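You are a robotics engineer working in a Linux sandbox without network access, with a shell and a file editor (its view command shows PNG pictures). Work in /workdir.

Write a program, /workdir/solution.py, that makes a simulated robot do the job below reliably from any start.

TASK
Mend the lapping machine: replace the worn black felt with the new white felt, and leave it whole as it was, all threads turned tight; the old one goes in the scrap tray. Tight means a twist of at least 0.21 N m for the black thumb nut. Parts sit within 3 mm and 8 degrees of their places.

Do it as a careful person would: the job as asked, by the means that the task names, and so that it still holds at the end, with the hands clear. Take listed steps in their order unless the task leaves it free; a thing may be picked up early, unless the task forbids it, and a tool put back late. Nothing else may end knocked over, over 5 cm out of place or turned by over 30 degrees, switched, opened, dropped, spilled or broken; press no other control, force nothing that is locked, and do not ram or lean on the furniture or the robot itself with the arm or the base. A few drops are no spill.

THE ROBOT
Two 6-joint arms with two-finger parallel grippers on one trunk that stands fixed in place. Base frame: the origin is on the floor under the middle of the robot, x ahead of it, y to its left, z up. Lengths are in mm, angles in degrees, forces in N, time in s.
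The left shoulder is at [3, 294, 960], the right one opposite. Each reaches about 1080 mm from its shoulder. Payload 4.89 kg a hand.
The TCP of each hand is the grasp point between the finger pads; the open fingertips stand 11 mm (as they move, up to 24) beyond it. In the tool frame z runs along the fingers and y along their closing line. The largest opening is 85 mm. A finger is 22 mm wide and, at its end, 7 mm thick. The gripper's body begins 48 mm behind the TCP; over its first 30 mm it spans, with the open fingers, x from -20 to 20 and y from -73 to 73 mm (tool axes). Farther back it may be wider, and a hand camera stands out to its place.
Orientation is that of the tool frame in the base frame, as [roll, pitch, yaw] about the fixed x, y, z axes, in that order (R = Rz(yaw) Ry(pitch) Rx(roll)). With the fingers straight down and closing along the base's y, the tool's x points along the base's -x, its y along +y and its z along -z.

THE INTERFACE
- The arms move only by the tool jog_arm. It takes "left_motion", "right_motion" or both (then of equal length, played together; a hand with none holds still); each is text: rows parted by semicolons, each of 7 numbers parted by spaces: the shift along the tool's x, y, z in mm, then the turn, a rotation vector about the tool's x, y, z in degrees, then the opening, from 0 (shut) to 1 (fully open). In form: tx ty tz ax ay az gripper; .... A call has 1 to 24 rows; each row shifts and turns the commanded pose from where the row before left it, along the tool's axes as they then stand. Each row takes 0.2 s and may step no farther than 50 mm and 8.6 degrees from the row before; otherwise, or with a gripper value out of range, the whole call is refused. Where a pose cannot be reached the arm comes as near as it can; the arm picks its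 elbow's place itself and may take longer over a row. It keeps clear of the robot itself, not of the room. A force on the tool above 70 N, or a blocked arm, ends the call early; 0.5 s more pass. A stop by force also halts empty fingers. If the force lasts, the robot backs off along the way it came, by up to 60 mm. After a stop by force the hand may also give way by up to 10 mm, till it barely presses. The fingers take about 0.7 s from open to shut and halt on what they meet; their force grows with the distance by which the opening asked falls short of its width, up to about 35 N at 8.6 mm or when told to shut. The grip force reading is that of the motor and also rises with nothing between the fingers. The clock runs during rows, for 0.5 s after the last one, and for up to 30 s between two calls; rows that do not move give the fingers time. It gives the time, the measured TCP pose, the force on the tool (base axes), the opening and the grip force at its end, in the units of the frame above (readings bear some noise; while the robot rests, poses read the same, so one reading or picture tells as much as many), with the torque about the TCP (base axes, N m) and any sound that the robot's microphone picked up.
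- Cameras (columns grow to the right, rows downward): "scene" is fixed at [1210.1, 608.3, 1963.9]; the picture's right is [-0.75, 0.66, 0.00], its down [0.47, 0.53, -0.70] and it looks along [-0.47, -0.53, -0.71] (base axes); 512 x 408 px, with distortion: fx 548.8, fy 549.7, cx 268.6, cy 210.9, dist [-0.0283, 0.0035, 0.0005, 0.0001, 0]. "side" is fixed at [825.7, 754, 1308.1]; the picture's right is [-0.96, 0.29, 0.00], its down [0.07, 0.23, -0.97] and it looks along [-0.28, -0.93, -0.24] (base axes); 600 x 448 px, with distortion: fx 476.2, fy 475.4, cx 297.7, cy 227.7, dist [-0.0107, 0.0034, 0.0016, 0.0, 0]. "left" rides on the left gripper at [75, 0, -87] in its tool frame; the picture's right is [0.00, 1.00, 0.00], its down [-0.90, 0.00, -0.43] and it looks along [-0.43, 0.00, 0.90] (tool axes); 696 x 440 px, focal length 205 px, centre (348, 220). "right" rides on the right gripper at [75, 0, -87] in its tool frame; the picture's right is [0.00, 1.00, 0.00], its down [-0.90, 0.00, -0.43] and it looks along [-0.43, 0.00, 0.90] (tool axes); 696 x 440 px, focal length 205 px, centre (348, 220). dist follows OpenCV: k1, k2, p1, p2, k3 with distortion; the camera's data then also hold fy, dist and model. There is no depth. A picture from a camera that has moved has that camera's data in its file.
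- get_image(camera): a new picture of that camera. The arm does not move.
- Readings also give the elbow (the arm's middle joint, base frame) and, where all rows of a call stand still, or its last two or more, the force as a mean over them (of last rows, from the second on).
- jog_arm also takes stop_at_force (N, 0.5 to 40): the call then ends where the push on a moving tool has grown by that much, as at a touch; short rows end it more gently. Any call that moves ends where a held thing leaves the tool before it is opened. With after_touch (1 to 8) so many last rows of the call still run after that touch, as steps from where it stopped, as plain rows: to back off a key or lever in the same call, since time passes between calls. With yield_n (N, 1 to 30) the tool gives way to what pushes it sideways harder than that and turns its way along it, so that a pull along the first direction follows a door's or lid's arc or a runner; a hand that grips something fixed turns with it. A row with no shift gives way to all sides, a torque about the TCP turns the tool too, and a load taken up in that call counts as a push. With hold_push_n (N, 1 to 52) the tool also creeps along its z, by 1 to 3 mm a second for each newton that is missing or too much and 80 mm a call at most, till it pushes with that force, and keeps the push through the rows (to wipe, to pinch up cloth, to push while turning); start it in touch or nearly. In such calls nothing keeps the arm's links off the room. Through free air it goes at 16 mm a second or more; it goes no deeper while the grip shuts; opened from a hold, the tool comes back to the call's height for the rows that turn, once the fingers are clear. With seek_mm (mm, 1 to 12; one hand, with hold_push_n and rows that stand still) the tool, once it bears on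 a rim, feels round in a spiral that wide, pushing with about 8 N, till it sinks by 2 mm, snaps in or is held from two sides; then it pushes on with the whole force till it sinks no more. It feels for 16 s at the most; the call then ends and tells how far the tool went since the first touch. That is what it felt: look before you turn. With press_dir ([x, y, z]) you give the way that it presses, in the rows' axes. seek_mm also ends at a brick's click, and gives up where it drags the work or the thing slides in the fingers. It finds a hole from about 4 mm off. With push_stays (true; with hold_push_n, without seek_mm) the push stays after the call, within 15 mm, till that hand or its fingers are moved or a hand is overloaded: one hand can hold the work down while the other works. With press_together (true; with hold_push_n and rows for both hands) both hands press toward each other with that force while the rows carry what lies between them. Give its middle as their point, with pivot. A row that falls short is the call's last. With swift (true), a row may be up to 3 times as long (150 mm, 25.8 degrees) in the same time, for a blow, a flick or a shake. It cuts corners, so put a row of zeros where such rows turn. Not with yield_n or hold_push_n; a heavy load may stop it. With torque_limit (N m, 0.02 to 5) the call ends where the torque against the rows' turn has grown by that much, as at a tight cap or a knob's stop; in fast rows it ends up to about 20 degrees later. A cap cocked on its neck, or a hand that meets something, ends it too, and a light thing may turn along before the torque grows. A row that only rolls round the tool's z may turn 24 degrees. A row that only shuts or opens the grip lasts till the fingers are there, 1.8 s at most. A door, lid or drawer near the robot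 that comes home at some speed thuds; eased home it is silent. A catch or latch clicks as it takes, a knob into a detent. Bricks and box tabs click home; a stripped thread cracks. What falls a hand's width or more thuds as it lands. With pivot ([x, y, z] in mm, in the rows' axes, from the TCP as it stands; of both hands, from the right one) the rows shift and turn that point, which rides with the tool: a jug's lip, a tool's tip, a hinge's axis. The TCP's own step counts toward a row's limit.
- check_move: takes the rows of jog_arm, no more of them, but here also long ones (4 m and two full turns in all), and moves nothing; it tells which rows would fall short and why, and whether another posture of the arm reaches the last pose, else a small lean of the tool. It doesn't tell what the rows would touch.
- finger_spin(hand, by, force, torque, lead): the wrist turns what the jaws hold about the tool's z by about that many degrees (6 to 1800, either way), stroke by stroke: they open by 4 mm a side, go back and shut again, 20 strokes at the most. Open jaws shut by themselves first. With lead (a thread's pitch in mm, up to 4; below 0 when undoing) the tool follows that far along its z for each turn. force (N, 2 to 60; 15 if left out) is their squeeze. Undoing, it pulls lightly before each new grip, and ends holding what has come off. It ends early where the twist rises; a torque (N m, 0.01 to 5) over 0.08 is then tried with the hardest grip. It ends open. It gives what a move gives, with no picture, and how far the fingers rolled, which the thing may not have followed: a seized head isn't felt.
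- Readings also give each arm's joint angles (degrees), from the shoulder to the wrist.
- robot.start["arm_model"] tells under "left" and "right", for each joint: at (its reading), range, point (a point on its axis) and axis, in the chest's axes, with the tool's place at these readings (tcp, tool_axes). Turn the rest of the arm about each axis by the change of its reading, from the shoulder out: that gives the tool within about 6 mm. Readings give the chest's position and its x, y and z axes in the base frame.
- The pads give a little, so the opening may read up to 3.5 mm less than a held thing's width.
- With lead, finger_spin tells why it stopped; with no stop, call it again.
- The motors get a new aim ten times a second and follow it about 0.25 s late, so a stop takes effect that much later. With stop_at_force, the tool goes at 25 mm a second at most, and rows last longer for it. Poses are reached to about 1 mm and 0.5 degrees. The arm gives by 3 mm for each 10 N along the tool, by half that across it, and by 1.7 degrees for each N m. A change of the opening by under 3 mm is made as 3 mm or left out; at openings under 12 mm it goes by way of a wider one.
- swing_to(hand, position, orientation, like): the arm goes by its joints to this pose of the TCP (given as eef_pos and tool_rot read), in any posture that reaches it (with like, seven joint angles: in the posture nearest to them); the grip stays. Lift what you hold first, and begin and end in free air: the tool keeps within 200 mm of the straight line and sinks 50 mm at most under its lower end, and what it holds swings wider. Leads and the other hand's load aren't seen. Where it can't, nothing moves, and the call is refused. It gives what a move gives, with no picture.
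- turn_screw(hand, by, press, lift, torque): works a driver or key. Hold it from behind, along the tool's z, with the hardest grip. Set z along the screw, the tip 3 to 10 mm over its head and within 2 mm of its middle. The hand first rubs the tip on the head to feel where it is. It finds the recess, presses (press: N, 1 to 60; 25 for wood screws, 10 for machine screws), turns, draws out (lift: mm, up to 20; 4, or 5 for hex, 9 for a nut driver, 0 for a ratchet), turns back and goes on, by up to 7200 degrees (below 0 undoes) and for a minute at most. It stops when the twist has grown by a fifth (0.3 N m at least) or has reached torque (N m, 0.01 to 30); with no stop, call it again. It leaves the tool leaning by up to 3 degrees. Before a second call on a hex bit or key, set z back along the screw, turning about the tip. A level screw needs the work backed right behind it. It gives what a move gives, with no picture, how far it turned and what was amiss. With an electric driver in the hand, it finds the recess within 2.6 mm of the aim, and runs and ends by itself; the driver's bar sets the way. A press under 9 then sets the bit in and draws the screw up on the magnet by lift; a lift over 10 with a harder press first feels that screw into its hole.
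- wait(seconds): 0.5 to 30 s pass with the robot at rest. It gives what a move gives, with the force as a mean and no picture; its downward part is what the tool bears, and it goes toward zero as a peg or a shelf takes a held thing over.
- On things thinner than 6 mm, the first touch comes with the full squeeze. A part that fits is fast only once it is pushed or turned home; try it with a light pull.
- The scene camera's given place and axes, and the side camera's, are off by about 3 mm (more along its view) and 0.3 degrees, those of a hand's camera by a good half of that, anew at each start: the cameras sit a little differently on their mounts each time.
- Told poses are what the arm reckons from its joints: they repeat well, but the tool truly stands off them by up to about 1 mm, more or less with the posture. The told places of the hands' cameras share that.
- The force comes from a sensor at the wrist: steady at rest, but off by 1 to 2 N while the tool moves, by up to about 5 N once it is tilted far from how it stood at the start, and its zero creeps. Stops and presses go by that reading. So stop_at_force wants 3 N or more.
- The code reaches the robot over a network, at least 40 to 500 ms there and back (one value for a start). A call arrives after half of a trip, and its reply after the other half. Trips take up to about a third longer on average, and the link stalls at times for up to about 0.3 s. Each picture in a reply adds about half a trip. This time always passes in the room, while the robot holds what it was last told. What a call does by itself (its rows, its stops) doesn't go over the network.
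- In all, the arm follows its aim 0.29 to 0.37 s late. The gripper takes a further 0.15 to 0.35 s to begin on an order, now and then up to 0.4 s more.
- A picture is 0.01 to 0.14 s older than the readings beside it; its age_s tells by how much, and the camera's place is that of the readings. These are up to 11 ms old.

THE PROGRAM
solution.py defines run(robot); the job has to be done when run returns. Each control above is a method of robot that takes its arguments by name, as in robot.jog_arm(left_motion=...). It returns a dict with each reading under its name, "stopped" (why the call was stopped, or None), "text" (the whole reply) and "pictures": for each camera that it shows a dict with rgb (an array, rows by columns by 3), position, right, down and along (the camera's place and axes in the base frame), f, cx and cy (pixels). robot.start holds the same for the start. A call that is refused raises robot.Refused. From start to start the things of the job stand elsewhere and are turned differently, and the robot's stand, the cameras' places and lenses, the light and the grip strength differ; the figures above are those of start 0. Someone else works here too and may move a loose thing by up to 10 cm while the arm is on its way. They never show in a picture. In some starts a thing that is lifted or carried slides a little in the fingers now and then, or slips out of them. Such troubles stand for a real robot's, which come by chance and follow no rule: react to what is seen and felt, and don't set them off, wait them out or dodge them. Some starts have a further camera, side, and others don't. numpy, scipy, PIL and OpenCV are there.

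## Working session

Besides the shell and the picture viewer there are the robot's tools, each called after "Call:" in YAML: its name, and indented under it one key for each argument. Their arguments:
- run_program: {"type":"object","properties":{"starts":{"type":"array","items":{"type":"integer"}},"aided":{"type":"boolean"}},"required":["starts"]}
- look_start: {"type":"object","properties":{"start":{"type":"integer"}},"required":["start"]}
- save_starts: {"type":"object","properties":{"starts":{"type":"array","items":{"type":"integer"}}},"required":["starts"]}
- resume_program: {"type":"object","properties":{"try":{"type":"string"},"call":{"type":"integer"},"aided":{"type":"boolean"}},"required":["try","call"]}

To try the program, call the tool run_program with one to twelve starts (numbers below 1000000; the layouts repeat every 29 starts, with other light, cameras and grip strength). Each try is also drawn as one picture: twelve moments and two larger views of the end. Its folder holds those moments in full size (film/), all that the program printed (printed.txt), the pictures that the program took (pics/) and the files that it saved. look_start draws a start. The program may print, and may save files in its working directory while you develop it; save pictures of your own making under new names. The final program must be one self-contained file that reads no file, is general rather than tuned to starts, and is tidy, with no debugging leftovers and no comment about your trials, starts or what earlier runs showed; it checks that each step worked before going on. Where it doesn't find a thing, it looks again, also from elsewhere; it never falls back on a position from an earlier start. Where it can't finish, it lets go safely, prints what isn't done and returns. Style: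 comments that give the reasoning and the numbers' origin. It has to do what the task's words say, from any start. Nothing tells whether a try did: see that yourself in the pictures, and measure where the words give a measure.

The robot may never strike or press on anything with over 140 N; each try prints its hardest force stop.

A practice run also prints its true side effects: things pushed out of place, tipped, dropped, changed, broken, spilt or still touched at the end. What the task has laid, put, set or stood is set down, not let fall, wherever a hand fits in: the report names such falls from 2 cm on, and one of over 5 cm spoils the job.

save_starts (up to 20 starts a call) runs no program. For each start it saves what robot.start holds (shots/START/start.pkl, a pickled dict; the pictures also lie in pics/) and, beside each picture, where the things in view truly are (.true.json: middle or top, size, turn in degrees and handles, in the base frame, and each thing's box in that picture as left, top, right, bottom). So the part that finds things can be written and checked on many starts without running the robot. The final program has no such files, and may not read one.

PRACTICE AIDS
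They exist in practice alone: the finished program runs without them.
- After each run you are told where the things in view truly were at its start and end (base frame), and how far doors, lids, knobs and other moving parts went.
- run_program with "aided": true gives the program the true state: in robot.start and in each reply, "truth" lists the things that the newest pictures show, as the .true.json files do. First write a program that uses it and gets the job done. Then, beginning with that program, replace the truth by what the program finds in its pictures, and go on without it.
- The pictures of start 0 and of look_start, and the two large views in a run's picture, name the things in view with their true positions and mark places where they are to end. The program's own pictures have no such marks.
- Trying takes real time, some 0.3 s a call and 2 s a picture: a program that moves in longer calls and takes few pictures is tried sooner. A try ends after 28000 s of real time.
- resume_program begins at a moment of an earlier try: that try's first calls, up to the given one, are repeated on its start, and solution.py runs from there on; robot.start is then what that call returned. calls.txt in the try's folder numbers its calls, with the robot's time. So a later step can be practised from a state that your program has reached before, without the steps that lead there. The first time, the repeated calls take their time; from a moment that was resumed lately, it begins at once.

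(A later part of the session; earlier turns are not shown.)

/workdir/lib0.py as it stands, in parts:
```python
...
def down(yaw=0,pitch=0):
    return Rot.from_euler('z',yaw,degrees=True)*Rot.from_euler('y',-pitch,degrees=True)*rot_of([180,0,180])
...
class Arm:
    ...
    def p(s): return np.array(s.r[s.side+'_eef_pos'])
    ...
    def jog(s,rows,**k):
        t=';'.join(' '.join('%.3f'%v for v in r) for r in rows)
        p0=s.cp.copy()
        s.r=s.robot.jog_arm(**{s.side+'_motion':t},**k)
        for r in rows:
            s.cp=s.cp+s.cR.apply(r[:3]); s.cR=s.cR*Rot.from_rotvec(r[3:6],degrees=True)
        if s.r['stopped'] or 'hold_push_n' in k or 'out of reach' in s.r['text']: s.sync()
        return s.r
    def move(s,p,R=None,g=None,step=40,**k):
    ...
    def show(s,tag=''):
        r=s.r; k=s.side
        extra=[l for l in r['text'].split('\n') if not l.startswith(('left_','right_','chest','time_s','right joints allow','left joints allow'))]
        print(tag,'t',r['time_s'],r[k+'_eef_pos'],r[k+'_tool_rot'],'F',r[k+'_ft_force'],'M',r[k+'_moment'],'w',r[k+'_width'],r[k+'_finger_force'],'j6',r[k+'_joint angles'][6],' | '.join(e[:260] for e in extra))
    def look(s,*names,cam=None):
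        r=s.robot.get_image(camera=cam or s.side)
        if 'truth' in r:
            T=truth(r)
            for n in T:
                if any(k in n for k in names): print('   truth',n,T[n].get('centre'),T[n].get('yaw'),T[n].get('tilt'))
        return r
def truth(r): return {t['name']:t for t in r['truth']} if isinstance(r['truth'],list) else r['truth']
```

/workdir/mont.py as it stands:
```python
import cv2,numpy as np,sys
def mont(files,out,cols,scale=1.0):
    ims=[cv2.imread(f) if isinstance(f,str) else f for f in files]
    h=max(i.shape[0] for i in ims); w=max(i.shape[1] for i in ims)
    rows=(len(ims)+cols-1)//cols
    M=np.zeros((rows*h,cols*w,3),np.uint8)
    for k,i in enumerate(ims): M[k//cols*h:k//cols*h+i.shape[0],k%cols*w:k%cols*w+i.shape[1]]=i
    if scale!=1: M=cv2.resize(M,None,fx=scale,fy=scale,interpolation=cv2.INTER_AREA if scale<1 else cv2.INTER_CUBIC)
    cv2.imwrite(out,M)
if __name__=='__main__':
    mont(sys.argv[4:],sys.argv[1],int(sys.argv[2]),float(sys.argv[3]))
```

Call:
resume_program:
  try: "006_start8"
  call: 84
  aided: true

```text
start 8: the program ran to its end; ended at 352 s after 56 calls; force stops 0; side effects: none; picture: runs/010_start8/film.png
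truly, at the start (base frame, mm): lapping machine middle [739.0, -130.0, 1022.0], turned -90.0 degrees; white felt middle [676.0, -2.0, 947.0], turned -73.0 degrees; brass spacer middle [739.0, -130.0, 1044.0], turned -90.0 degrees; yellow cotton mop middle [739.0, -130.0, 1059.0], turned -90.0 degrees; clamp flange middle [739.0, -130.0, 1071.0], turned -90.0 degrees; black thumb nut middle [739.0, -130.0, 1083.0], turned -90.0 degrees; red spindle cap middle [739.0, -130.0, 1104.0], turned -90.0 degrees; worn black felt middle [739.0, -130.0, 1029.0], turned -90.0 degrees; scrap tray top [692.0, 172.0, 944.0], turned -71.0 degrees
truly, at the end (base frame, mm): lapping machine middle [739.0, -130.0, 1022.0], turned -90.0 degrees; white felt middle [676.0, -2.0, 947.0], turned -73.0 degrees; brass spacer middle [739.0, -130.0, 1044.0], turned -90.0 degrees; yellow cotton mop middle [739.0, -130.0, 1059.0], turned -91.0 degrees; clamp flange middle [739.0, -130.0, 1071.0], turned -91.0 degrees; black thumb nut middle [739.0, -130.0, 1083.0], turned -29.0 degrees; red spindle cap middle [170.0, -85.0, 54.0], turned 83.0 degrees; worn black felt middle [739.0, -130.0, 1029.0], turned -90.0 degrees; scrap tray top [692.0, 172.0, 944.0], turned -71.0 degrees; bench scale tare button middle [834.0, 10.0, 959.0], slid to -0.0 (shut 0.0, open 2.0); polishing cloth middle [908.0, -147.0, 941.0], its own corners [[808.0, -43.0, 941.0], [802.0, -241.0, 941.0], [1001.0, -247.0, 941.0], [1007.0, -50.0, 941.0]], 100% lying open; bench scale middle [920.0, 65.0, 949.0], turned -90.0 degrees; scrap tray middle [692.0, 172.0, 952.0], turned -71.0 degrees; order card middle [1075.0, -100.0, 941.0], its own corners [[1037.0, -152.0, 940.0], [1113.0, -152.0, 940.0], [1113.0, -48.0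, 940.0], [1037.0, -48.0, 940.0]], 100% lying open; ink pad middle [885.0, 213.0, 948.0], turned -90.0 degrees
truly, parts that move: bench scale tare button slides from 0 (shut) to 2 (open) mm: -0 at the start, -0 to -0 on the way, -0 at the end
e
   truth black thumb nut [739.0, -130.0, 1083.0] -10.0 0
t t 319.4 [738.8, -129.6, 1099.8] [-179.8, 0.0, 107.2] F [-0.3, 0.1, 0.2] M [-0.01, -0.07, 0.16] w 29.6 31.5 j6 85.6 
t t 320.4 [738.8, -129.6, 1099.8] [-179.8, 0.0, 103.3] F [0.6, 0.2, 0.0] M [-0.03, 0.0, 0.19] w 29.6 32.4 j6 89.4 
t t 321.4 [738.8, -129.6, 1099.7] [-179.8, 0.0, 99.5] F [0.7, 0.5, 0.1] M [0.04, 0.0, 0.19] w 29.6 31.9 j6 93.2 
t t 322.5 [738.9, -129.6, 1099.7] [-179.8, 0.0, 95.6] F [-0.5, -0.5, 0.7] M [0.09, -0.07, 0.26] w 29.6 31.8 j6 97.1 
t t 323.5 [738.9, -129.6, 1099.7] [-179.8, 0.0, 91.7] F [1.5, 0.5, 0.5] M [-0.12, -0.05, 0.35] w 29.6 32.0 j6 101.0 
   truth black thumb nut [739.0, -130.0, 1083.0] -29.0 0
open t 325.1 [738.9, -129.6, 1099.8] [-179.9, 0.0, 91.0] F [0.0, 0.3, 0.5] M [-0.04, -0.02, 0.0] w 50.2 0.0 j6 101.6 
cap bottom 1104.1 t 338.0 [738.4, -130.6, 1130.9] [-180.0, 0.0, -176.2] F [0.1, 0.1, 2.1] M [-0.01, -0.04, 0.02] w 16.0 31.9 j6 8.8 stopped in row 5 (right hand): the force on the tool changed by as much as was asked; the commanded pose now lies on the row's line, as far along as the tool got
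press 1104.1 t 339.0 [738.4, -130.6, 1130.9] [-180.0, 0.1, -176.2] F [0.1, 0.3, 2.8] M [-0.03, -0.03, 0.02] w 16.0 31.8 j6 8.8 
press 1104.0 t 340.0 [738.6, -130.8, 1130.8] [179.9, 0.0, -176.1] F [-0.8, 1.0, 5.1] M [-0.01, 0.0, 0.02] w 16.0 32.2 j6 8.7 
press 1103.9 t 341.1 [738.6, -130.8, 1130.7] [-180.0, 0.2, -176.2] F [-0.3, 0.1, 7.1] M [0.0, -0.08, 0.02] w 16.0 32.3 j6 8.8 
press 1103.8 t 342.1 [738.6, -130.8, 1130.6] [-180.0, 0.2, -176.2] F [-0.3, 0.0, 8.9] M [0.01, -0.07, 0.02] w 16.0 32.0 j6 8.8 
press 1103.8 t 343.1 [738.5, -130.7, 1130.6] [179.9, 0.3, -176.2] F [-0.2, 0.2, 10.7] M [-0.03, -0.06, 0.02] w 16.0 32.3 j6 8.8 
press 1103.7 t 344.3 [738.4, -130.6, 1130.5] [179.9, 0.4, -176.2] F [-0.2, 0.1, 12.7] M [-0.03, -0.06, 0.02] w 16.0 31.9 j6 8.8 
press 1103.7 t 345.3 [738.4, -130.6, 1130.5] [179.9, 0.4, -176.2] F [-0.2, 0.1, 14.3] M [-0.03, -0.08, 0.02] w 16.0 32.0 j6 8.8 
press 1103.7 t 346.3 [738.5, -130.7, 1130.5] [179.9, 0.4, -176.1] F [-1.4, 1.1, 16.2] M [-0.01, -0.02, 0.01] w 16.0 31.8 j6 8.7 
press 1102.8 t 347.3 [738.5, -130.7, 1129.6] [179.9, 0.4, -176.2] F [-0.7, -0.1, 16.6] M [0.03, -0.01, 0.02] w 16.0 31.6 j6 8.8 
press 1102.5 t 348.4 [738.7, -130.6, 1129.3] [179.8, 0.4, -176.1] F [-1.1, 1.2, 17.8] M [0.04, 0.02, 0.02] w 16.0 32.0 j6 8.7 
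   truth black thumb nut [739.0, -130.0, 1083.0] -29.0 0
   truth red spindle cap [170.0, -85.0, 54.0] 83.0 90
```

```bash
cd /workdir; sed 's/; the commanded.*//' runs/010_start8/printed.txt | head -22 | cut -c1-190
```

```text
start t 242.1 [738.8, -130.6, 1142.3] [179.9, 0.2, -7.2] F [-0.5, 0.4, -0.1] M [-0.05, -0.07, 0.0] w 30.0 31.5 j6 -160.1 taken
on t 245.5 [738.9, -130.7, 1109.6] [-179.8, -0.1, -7.2] F [-0.3, 0.5, 0.9] M [-0.1, -0.11, 0.01] w 30.0 31.7 j6 -160.2 stopped in row 8 (right hand): the force on the tool changed by as much
press t 246.5 [738.9, -130.7, 1109.6] [-179.8, -0.1, -7.2] F [-2.6, -1.7, 2.9] M [-0.12, -0.03, 0.02] w 30.0 31.5 j6 -160.2 
r t 250.1 [738.9, -130.7, 1108.5] [-179.9, -0.1, 32.4] F [-2.5, -2.1, 3.1] M [-0.15, 0.11, 0.03] w 30.0 31.6 j6 160.2 
r t 261.9 [739.4, -130.1, 1106.5] [-180.0, -0.2, 33.1] F [0.2, -0.2, 3.0] M [-0.04, -0.05, 0.05] w 30.0 31.3 j6 159.6 
r t 273.5 [739.0, -130.5, 1105.3] [180.0, -0.1, 32.9] F [-2.5, -2.8, 2.8] M [-0.15, 0.09, 0.03] w 29.6 31.7 j6 159.7 
r t 284.9 [739.3, -130.0, 1103.6] [179.9, -0.2, 32.5] F [0.0, -0.2, 3.1] M [-0.08, -0.05, 0.04] w 29.6 31.2 j6 160.2 
r t 296.0 [739.0, -130.4, 1102.5] [-179.9, 0.0, 32.7] F [-2.6, -2.9, 3.4] M [-0.15, 0.09, 0.03] w 29.6 31.9 j6 159.9 
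r t 307.5 [739.1, -130.3, 1101.0] [180.0, -0.2, 32.6] F [0.0, -0.3, 2.8] M [-0.08, -0.07, 0.03] w 30.0 32.1 j6 160.0 
r t 318.1 [738.8, -129.6, 1099.8] [-179.8, 0.0, 107.0] F [-2.6, -0.6, 2.2] M [0.04, -0.13, -0.08] w 29.6 31.8 j6 85.7 stopped in row 13 (right hand): the torque grew by the amount asked
   truth black thumb nut [739.0, -130.0, 1083.0] -10.0 0
t t 319.4 [738.8, -129.6, 1099.8] [-179.8, 0.0, 107.2] F [-0.3, 0.1, 0.2] M [-0.01, -0.07, 0.16] w 29.6 31.5 j6 85.6 
t t 320.4 [738.8, -129.6, 1099.8] [-179.8, 0.0, 103.3] F [0.6, 0.2, 0.0] M [-0.03, 0.0, 0.19] w 29.6 32.4 j6 89.4 
t t 321.4 [738.8, -129.6, 1099.7] [-179.8, 0.0, 99.5] F [0.7, 0.5, 0.1] M [0.04, 0.0, 0.19] w 29.6 31.9 j6 93.2 
t t 322.5 [738.9, -129.6, 1099.7] [-179.8, 0.0, 95.6] F [-0.5, -0.5, 0.7] M [0.09, -0.07, 0.26] w 29.6 31.8 j6 97.1 
t t 323.5 [738.9, -129.6, 1099.7] [-179.8, 0.0, 91.7] F [1.5, 0.5, 0.5] M [-0.12, -0.05, 0.35] w 29.6 32.0 j6 101.0 
   truth black thumb nut [739.0, -130.0, 1083.0] -29.0 0
open t 325.1 [738.9, -129.6, 1099.8] [-179.9, 0.0, 91.0] F [0.0, 0.3, 0.5] M [-0.04, -0.02, 0.0] w 50.2 0.0 j6 101.6 
cap bottom 1104.1 t 338.0 [738.4, -130.6, 1130.9] [-180.0, 0.0, -176.2] F [0.1, 0.1, 2.1] M [-0.01, -0.04, 0.02] w 16.0 31.9 j6 8.8 stopped in row 5 (right hand): the force on the tool chang
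press 1104.1 t 339.0 [738.4, -130.6, 1130.9] [-180.0, 0.1, -176.2] F [0.1, 0.3, 2.8] M [-0.03, -0.03, 0.02] w 16.0 31.8 j6 8.8 
press 1104.0 t 340.0 [738.6, -130.8, 1130.8] [179.9, 0.0, -176.1] F [-0.8, 1.0, 5.1] M [-0.01, 0.0, 0.02] w 16.0 32.2 j6 8.7 
press 1103.9 t 341.1 [738.6, -130.8, 1130.7] [-180.0, 0.2, -176.2] F [-0.3, 0.1, 7.1] M [0.0, -0.08, 0.02] w 16.0 32.3 j6 8.8 
```

```bash
cd /workdir; cat lib0.py > solution.py; cat >> solution.py <<'E'
def run(robot):
    m=np.array([739.5,-130.4])
    a=Arm(robot,'right'); a.show('start'); h=1122.6-1096
    def short(tag):
        r=a.r; print(tag,'xy',np.round(a.p[:2]-m,1),'bot %.1f'%(a.p[2]-h),'F',r['right_ft_force'],r['right_moment'],[l[:90] for l in r['text'].split('\n') if l.startswith(('heard','stopped','the right'))])
    for e in ([0,0],[0.8,0],[-0.8,0],[0,1.0],[1.5,0],[-2,1.5]):
        a.move([*(m+e),1112+h],down()); a.move([*(m+e),1090+h],step=3,stop_at_force=4); short('touch %s'%e)
        if e==[0,0]:
            for i in range(10):
                a.jog([[0,0,1.2,0,0,0,0]]); short('   press')
                if a.r['right_ft_force'][2]>22: break
        else:
            a.jog([[0]*7]*2,hold_push_n=20,seek_mm=4); short('   seek')
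        a.look('cap')
        a.move([*a.cp[:2],1112+h],step=3); short('   off')
E
```

```text
(no output)
```

Call:
resume_program:
  try: "004_start8"
  call: 48
  aided: true

```text
start 8: the program ran to its end; ended at 136 s after 39 calls; force stops 0; side effects: lm cap is still touched; picture: runs/011_start8/film.png
truly, at the start (base frame, mm): lapping machine middle [739.0, -130.0, 1022.0], turned -90.0 degrees; white felt middle [676.0, -2.0, 947.0], turned -73.0 degrees; brass spacer middle [739.0, -130.0, 1044.0], turned -90.0 degrees; yellow cotton mop middle [739.0, -130.0, 1059.0], turned -90.0 degrees; clamp flange middle [739.0, -130.0, 1071.0], turned -90.0 degrees; black thumb nut middle [739.0, -130.0, 1083.0], turned -90.0 degrees; red spindle cap middle [739.0, -130.0, 1104.0], turned -90.0 degrees; worn black felt middle [739.0, -130.0, 1029.0], turned -90.0 degrees; scrap tray top [692.0, 172.0, 944.0], turned -71.0 degrees
truly, at the end (base frame, mm): lapping machine middle [739.0, -130.0, 1022.0], turned -90.0 degrees; white felt middle [676.0, -2.0, 947.0], turned -73.0 degrees; brass spacer middle [739.0, -130.0, 1044.0], turned -90.0 degrees; yellow cotton mop middle [739.0, -130.0, 1059.0], turned -90.0 degrees; clamp flange middle [739.0, -130.0, 1071.0], turned -90.0 degrees; black thumb nut middle [739.0, -130.0, 1083.0], turned -90.0 degrees; red spindle cap middle [739.0, -130.0, 1120.0], turned -89.0 degrees; worn black felt middle [739.0, -130.0, 1029.0], turned -90.0 degrees; scrap tray top [692.0, 172.0, 944.0], turned -71.0 degrees; bench scale tare button middle [834.0, 10.0, 959.0], slid to -0.0 (shut 0.0, open 2.0); polishing cloth middle [908.0, -147.0, 941.0], its own corners [[808.0, -43.0,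 941.0], [802.0, -241.0, 941.0], [1001.0, -247.0, 941.0], [1007.0, -50.0, 941.0]], 100% lying open; bench scale middle [920.0, 65.0, 949.0], turned -90.0 degrees; scrap tray middle [692.0, 172.0, 952.0], turned -71.0 degrees; order card middle [1075.0, -100.0, 941.0], its own corners [[1037.0, -152.0, 940.0], [1113.0, -152.0, 940.0], [1113.0, -48.0, 940.0], [1037.0, -48.0, 940.0]], 100% lying open; ink pad middle [885.0, 213.0, 948.0], turned -90.0 degrees
truly, parts that move: bench scale tare button slides from 0 (shut) to 2 (open) mm: -0 at the start, -0 to -0 on the way, -0 at the end
n row 2 (right hand): it sank and bears again, or is held from two sides; the com']
   truth red spindle cap [739.0, -130.0, 1104.0] -91.0 0
   off xy [-0.2  0.1] bot 1112.1 F [-0.2, 0.1, -0.1] [-0.01, -0.03, 0.01] ['heard: pop']
touch [-0.8, 0] xy [-0.3  0.1] bot 1097.2 F [-0.2, 0.1, 1.5] [-0.01, -0.01, 0.02] ['stopped in row 8 (right hand): the force on the tool changed by as much as was asked; the ']
   seek xy [0.3 0.1] bot 1095.8 F [0.1, 0.4, 1.4] [0.01, -0.07, 0.0] ['the right tool went since the first touch: [0.7, 0.1, -1.0]', 'heard: snap', 'stopped in row 2 (right hand): it sank and bears again, or is held from two sides; the com']
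   truth red spindle cap [739.0, -130.0, 1104.0] -90.0 1
   off xy [1.1 0.3] bot 1111.6 F [-0.4, 0.4, -0.1] [-0.03, -0.06, 0.01] ['heard: pop']
touch [0, 1.0] xy [0.5 0.3] bot 1097.2 F [-1.0, -0.7, 2.1] [-0.06, -0.01, 0.01] ['stopped in row 8 (right hand): the force on the tool changed by as much as was asked; the ']
   seek xy [-0.1 -0.6] bot 1095.8 F [-1.4, 3.8, -0.4] [-0.05, -0.02, -0.01] ['the right tool went since the first touch: [-0.6, -1.1, -1.0]', 'heard: snap', 'stopped in row 2 (right hand): it sank and bears again, or is held from two sides; the com']
   truth red spindle cap [739.0, -131.0, 1104.0] -90.0 1
   off xy [ 0.1 -0.5] bot 1113.1 F [-0.3, 0.2, -0.3] [-0.02, -0.05, 0.0] ['heard: pop']
touch [1.5, 0] xy [ 0.9 -0.1] bot 1103.1 F [-2.4, 0.5, -0.2] [0.01, 0.04, 0.0] ['stopped in row 6 (right hand): the force on the tool changed by as much as was asked; the ']
   seek xy [-0.6 -0.6] bot 1095.8 F [-2.3, 3.2, 1.2] [-0.09, 0.07, -0.03] ['the right tool went since the first touch: [-1.1, -0.6, -1.0]', 'heard: snap', 'stopped in row 2 (right hand): it sank and bears again, or is held from two sides; the com']
   truth red spindle cap [739.0, -131.0, 1104.0] -90.0 1
   off xy [ 0.6 -0.3] bot 1111.8 F [-0.3, 0.1, -0.2] [0.01, -0.06, -0.01] ['heard: pop']
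touch [-2, 1.5] xy [-0.5  0.6] bot 1103.1 F [0.9, -1.2, 0.0] [-0.06, -0.02, 0.0] ['stopped in row 6 (right hand): the force on the tool changed by as much as was asked; the ']
   seek xy [-0.3  0.1] bot 1095.9 F [0.7, -0.9, 1.6] [0.0, -0.03, 0.01] ['the right tool went since the first touch: [0.5, -1.1, -7.2]', 'heard: snap', 'stopped in row 2 (right hand): it sank and bears again, or is held from two sides; the com']
   truth red spindle cap [739.0, -130.0, 1104.0] -89.0 0
   off xy [0.4 0. ] bot 1111.6 F [-0.1, 0.1, -0.1] [-0.01, -0.01, -0.01] ['heard: pop']
```

```bash
cd /workdir; sed 's/; the commanded.*//' runs/011_start8/printed.txt | head -18 | cut -c1-170
```

```text
start t 62.9 [738.3, -129.9, 1150.6] [-179.9, -0.1, -180.0] F [-0.3, 0.2, -0.3] M [-0.01, -0.05, 0.0] w 16.0 31.5 j6 12.8 taken
touch [0, 0] xy [ 0.  -0.1] bot 1096.9 F [-0.2, 0.1, 2.0] [-0.01, -0.01, 0.02] ['stopped in row 8 (right hand): the force on the tool changed by as much as was asked; the
   press xy [ 0.  -0.1] bot 1096.9 F [0.3, 0.0, 3.1] [0.02, -0.01, 0.02] []
   press xy [0.2 0.2] bot 1096.8 F [0.4, -0.3, 6.8] [-0.01, -0.01, 0.02] []
   press xy [0.1 0.2] bot 1096.7 F [0.0, 0.1, 8.7] [-0.02, -0.04, 0.02] []
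   press xy [-0.1  0.1] bot 1095.9 F [-0.2, -0.8, 8.3] [-0.02, -0.02, 0.01] ['heard: snap']
   press xy [-0.1  0.1] bot 1095.9 F [-2.0, -1.7, 10.8] [-0.06, 0.04, 0.01] []
   press xy [-0.1  0.1] bot 1095.9 F [-2.0, -1.8, 12.5] [-0.07, 0.06, 0.02] []
   press xy [-0.1  0.1] bot 1095.9 F [-2.0, -1.9, 14.4] [-0.06, 0.05, 0.01] []
   press xy [-0.2  0.1] bot 1095.9 F [-2.5, -2.1, 17.9] [-0.07, 0.03, 0.02] []
   press xy [-0.2  0.1] bot 1095.9 F [-2.2, -1.9, 19.7] [-0.1, 0.06, 0.01] []
   press xy [-0.2  0.1] bot 1095.9 F [-2.1, -2.2, 21.5] [-0.08, 0.05, 0.0] []
   truth red spindle cap [739.0, -130.0, 1104.0] -90.0 0
   off xy [0.9 0.4] bot 1111.9 F [-0.3, 0.3, 0.5] [-0.02, -0.05, 0.0] ['heard: pop']
touch [0.8, 0] xy [0.5 0.1] bot 1097.1 F [-0.9, 0.2, 1.9] [-0.06, -0.03, 0.02] ['stopped in row 8 (right hand): the force on the tool changed by as much as was asked; the
   seek xy [-0.2  0.1] bot 1096.0 F [0.6, 0.4, 1.5] [-0.03, -0.03, 0.03] ['the right tool went since the first touch: [-0.9, -0.2, -0.9]', 'heard: snap', 'stopped in row 
   truth red spindle cap [739.0, -130.0, 1104.0] -91.0 0
   off xy [-0.2  0.1] bot 1112.1 F [-0.2, 0.1, -0.1] [-0.01, -0.03, 0.01] ['heard: pop']
```

```bash
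cd /workdir; cat > vis0.py <<'E'
import numpy as np, cv2, pickle, json, glob
def project(c,P):
    d=np.asarray(P,float)-np.asarray(c['position'])
    z=d@np.asarray(c['along']); x=d@np.asarray(c['right'])/z; y=d@np.asarray(c['down'])/z
    if 'dist' in c:
        k1,k2,p1,p2,k3=c['dist']; r=x*x+y*y; s=1+r*(k1+r*(k2+r*k3))
        x,y=x*s+2*p1*x*y+p2*(r+2*x*x), y*s+p1*(r+2*y*y)+2*p2*x*y
    return np.stack([c['f']*x+c['cx'],c.get('fy',c['f'])*y+c['cy']],-1)
def rect(c,z,x0=480,x1=1060,y0=-400,y1=400,s=2):
    X,Y=np.meshgrid(np.arange(x0,x1,s),np.arange(y0,y1,s),indexing='ij')
    uv=project(c,np.stack([X,Y,np.full(X.shape,z)],-1)).astype(np.float32)
    return cv2.remap(c['rgb'],uv[...,0],uv[...,1],cv2.INTER_LINEAR),X,Y
def load(f):
    c=json.load(open(f[:-4]+'.json')); c['rgb']=cv2.imread(f)[...,::-1].copy(); return c
def true(s):
    T={}
    for f in glob.glob(f'shots/{s}/pics/*.true.json'):
        for t in json.load(open(f))['things']: T[t['name']]=t
    return T
E
python3 - <<'E'
from vis0 import *; from mont import mont
ims=[]
for s in range(29):
    d=pickle.load(open(f'shots/{s}/start.pkl','rb'))
    im,X,Y=rect(d['pictures']['scene'],940)
    im[np.abs(np.hypot(X-60,Y+420)-860)<1.5]=(0,255,0)
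    im=im[::-1,::-1,::-1].copy(); cv2.putText(im,str(s),(5,25),0,0.9,(0,255,255),2); ims.append(im)
mont(ims,'v/m1.png',6,0.8)
a=cv2.imread('runs/007_start8/pics/179_side.png'); b=cv2.imread('shots/9/pics/000_scene.png')
mont([cv2.resize(a[100:340,60:330],None,fx=3,fy=3,interpolation=cv2.INTER_CUBIC),cv2.resize(b[0:240,270:512],None,fx=3,fy=3,interpolation=cv2.INTER_CUBIC)],'v/m2.png',2)
E
```

```text
(no output)
```

View /workdir/v/m1.png

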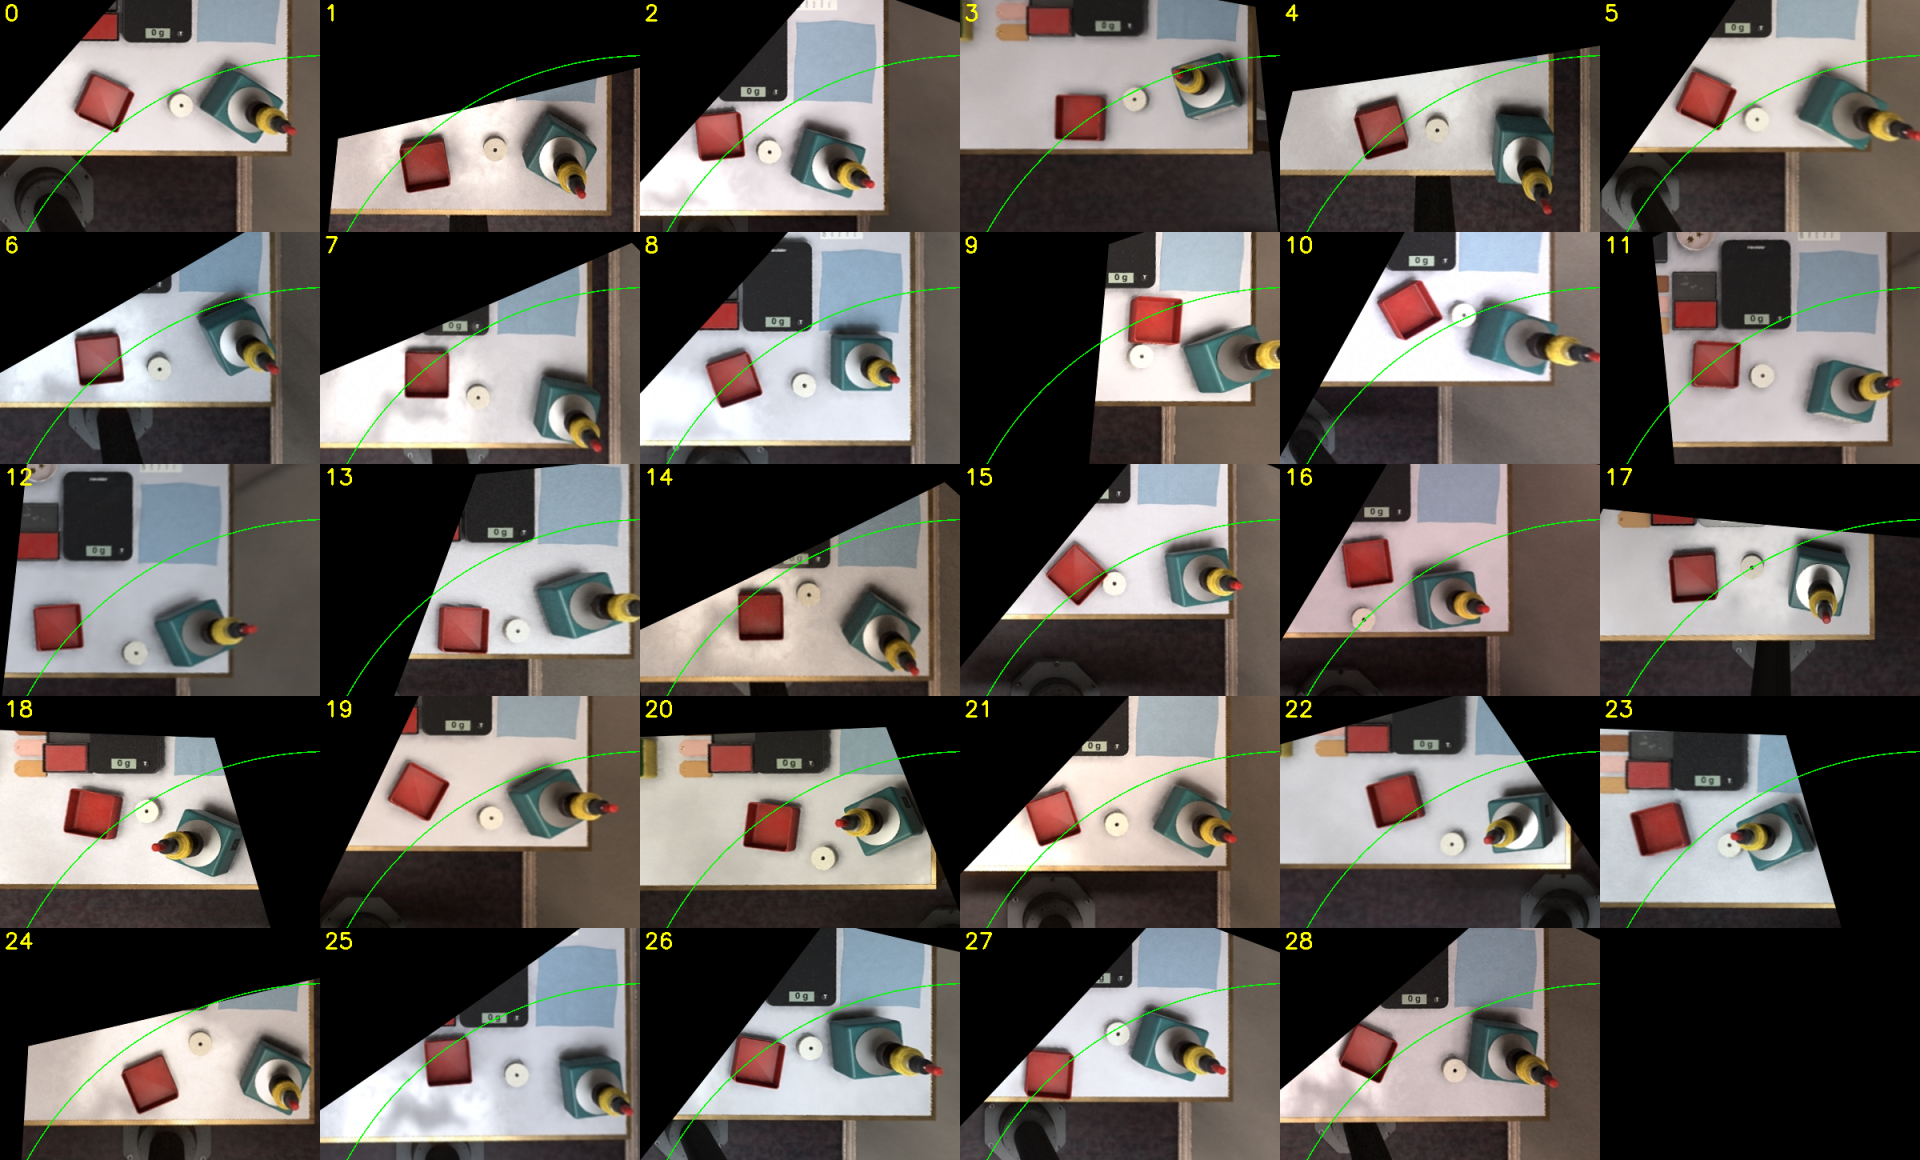

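View /workdir/v/m2.png

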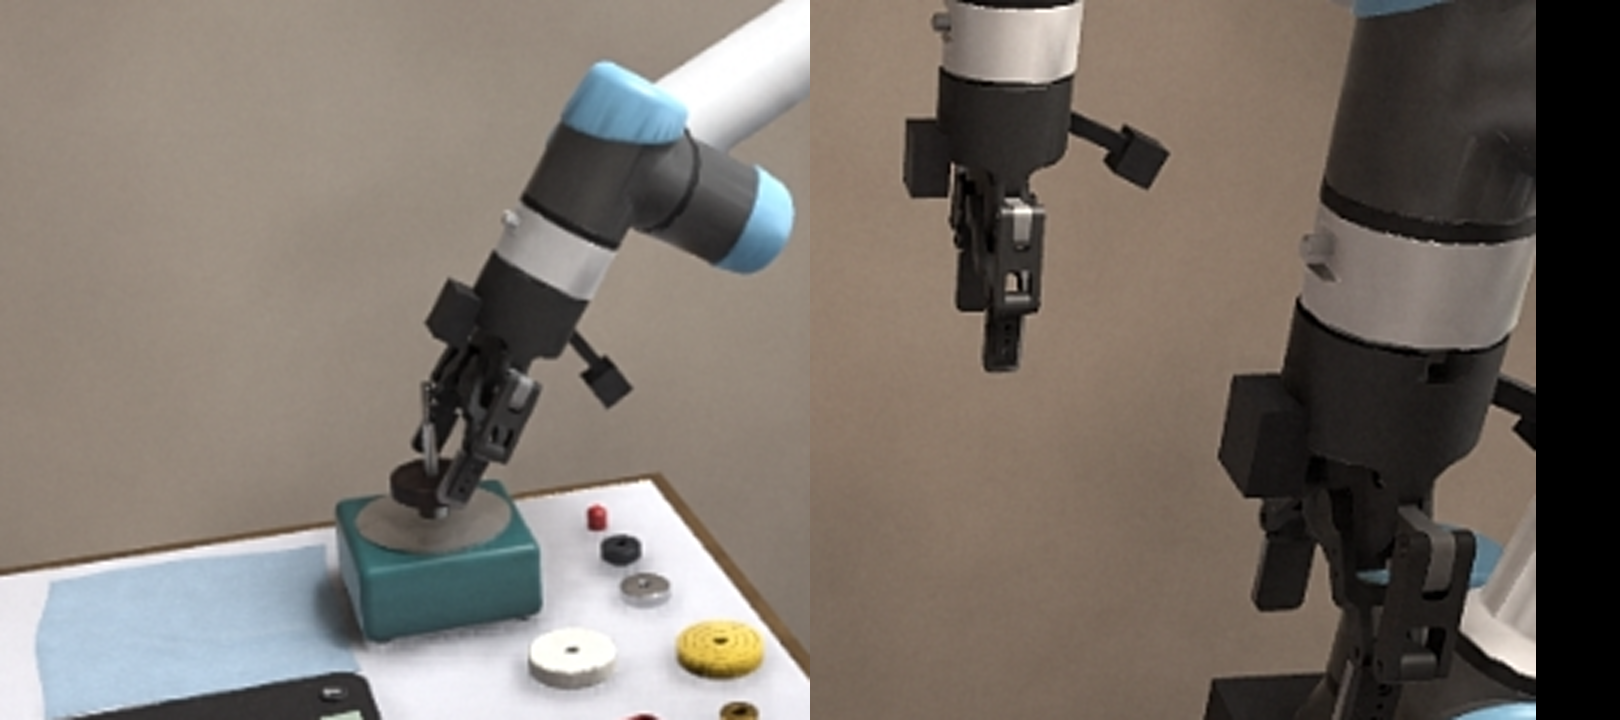

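```bash
cd /workdir; cat > t1.py <<'E'
from vis0 import *
from scipy.optimize import least_squares
from scipy.ndimage import map_coordinates
fs=['runs/003_start8/pics/%03d_right.png'%i for i in (2,4,7)]+['runs/007_start8/pics/%03d_right.png'%i for i in (119,137,155,174)]
V=[load(f) for f in fs]
th=np.radians(np.arange(60,301,4))
def circ(x,y,z,r): return np.stack([x+r*np.cos(th),y+r*np.sin(th),np.full(th.shape,z)],-1)
q=np.array([739,-130.3,1002,55.])
for it in range(4):
    E=[]
    for c in V:
        im=cv2.GaussianBlur(c['rgb'].astype(np.float32),(0,0),0.7); t=(im[...,1]-im[...,0])/(im[...,1]+im[...,0]+10)
        p=project(c,circ(*q)); n=project(c,circ(*(q+[0,0,0,1])))-p; n/=np.linalg.norm(n,axis=1)[:,None]
        s=np.arange(-6,6,.1); pts=p[:,None]+s[None,:,None]*n[:,None]
        v=map_coordinates(t,[pts[...,1],pts[...,0]],order=1); g=v[:,10:]-v[:,:-10]; k=g.argmax(1)
        E.append((p+n*(s[k]+.5)[:,None],n,g.max(1)>0.06))
    f=lambda q:np.concatenate([(((project(c,circ(*q))-e)*n).sum(1))[ok] for c,(e,n,ok) in zip(V,E)])
    r=least_squares(f,q,loss='soft_l1',f_scale=.3); q=r.x; print(q.round(2),np.median(abs(r.fun)).round(2),len(r.fun))
from mont import mont
ims=[]
for f,z in (('runs/003_start8/pics/011_right.png',0),('runs/003_start8/pics/009_right.png',0),('runs/003_start8/pics/004_right.png',0)):
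    c=load(f); im=cv2.resize(c['rgb'][...,::-1],None,fx=5,fy=5,interpolation=cv2.INTER_CUBIC)
    th=np.radians(np.arange(0,361,12))
    for z,r in ((q[2],q[3]),(1022,29),(1036,29),(1066,29),(1091,15),(1096,8),(1113,8)):
        for p in project(c,circ(q[0],q[1],z,r)): cv2.circle(im,tuple((p*5+2).astype(int)),1,(0,255,0),-1)
    for z in (944,1000):
        P=np.array([[q[0]+a*62.5,q[1]+b*62.5,z] for a,b in((1,1),(1,-1),(-1,-1),(-1,1))])
        cv2.polylines(im,[(project(c,P)*5+2).astype(np.int32)],True,(255,0,255),1)
    ims.append(cv2.rotate(im[600:1850,1330:2150],cv2.ROTATE_180))
mont(ims,'v/m1.png',3,0.72)
E
python3 t1.py
```

```text
[ 738.48 -129.51 1002.28   54.89] 0.21 386
[ 738.54 -129.51 1002.4    54.92] 0.21 385
[ 738.56 -129.5  1002.3    54.94] 0.2 385
[ 738.54 -129.5  1002.37   54.93] 0.2 385
```

View /workdir/v/m1.png

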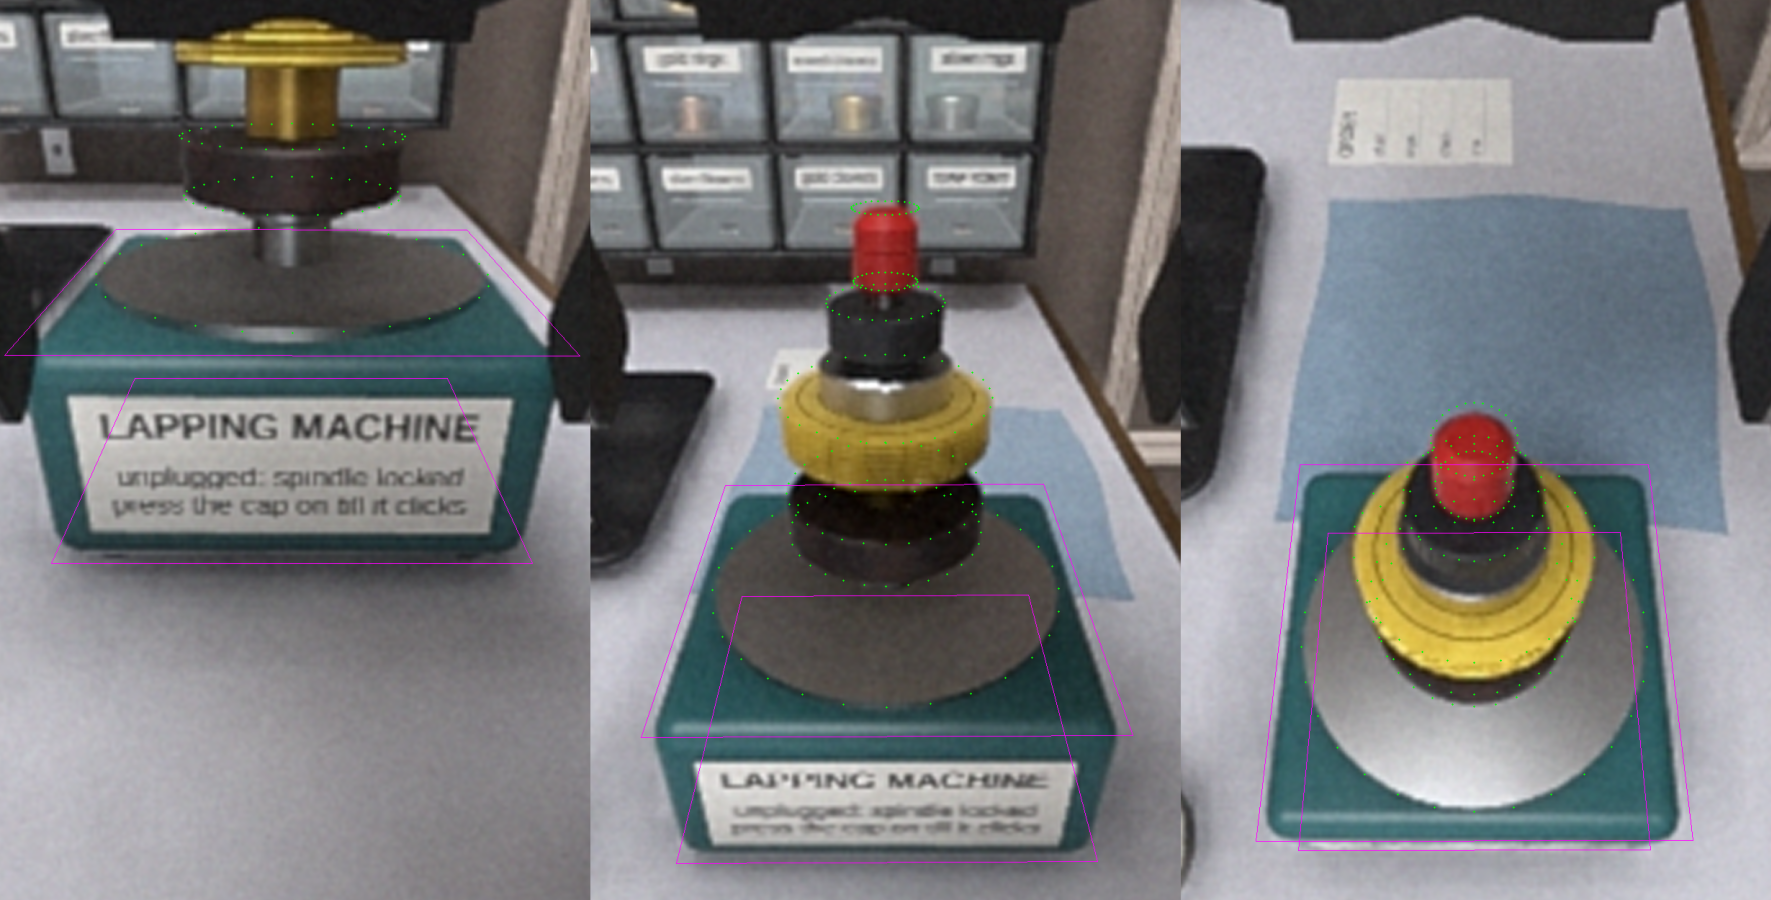

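```bash
cd /workdir; cat lib0.py > solution.py; cat >> solution.py <<'E'
def run(robot):
    T=truth(robot.start); m=np.array(T['lapping machine']['centre'][:2])
    pickle.dump(T,open('truth.pkl','wb'))
    l=Arm(robot,'left'); l.move([400,480,1250],down())
    a=Arm(robot,'right')
    hd=np.degrees(np.arctan2(m[1]+420,m[0]-60)-np.arcsin(134/np.hypot(m[0]-60,m[1]+420)))
    a.move([m[0]-110,m[1]+130,1150],down(0,15)); a.look()
    a.move([*m,1145],down(hd))
    for y in (-120,0,120):
        a.move([*m,1140],down(hd+y)); a.look()
    a.move([*m,1140],down(hd))
    if 'white felt' in T:
        f=np.array(T['white felt']['centre'][:2]); u=f-[60,-420]; u/=np.linalg.norm(u); hd=np.degrees(np.arctan2(u[1],u[0]))-9
        a.move([*(f-u*110),1140],down(hd,10)); a.move([*(f-u*40),1040],down(hd,10)); a.look()
        if 'truth' in a.r: print('felt',f,truth(robot.get_image(camera='scene')).get('white felt',{}).get('centre'))
E
```

```text
(no output)
```

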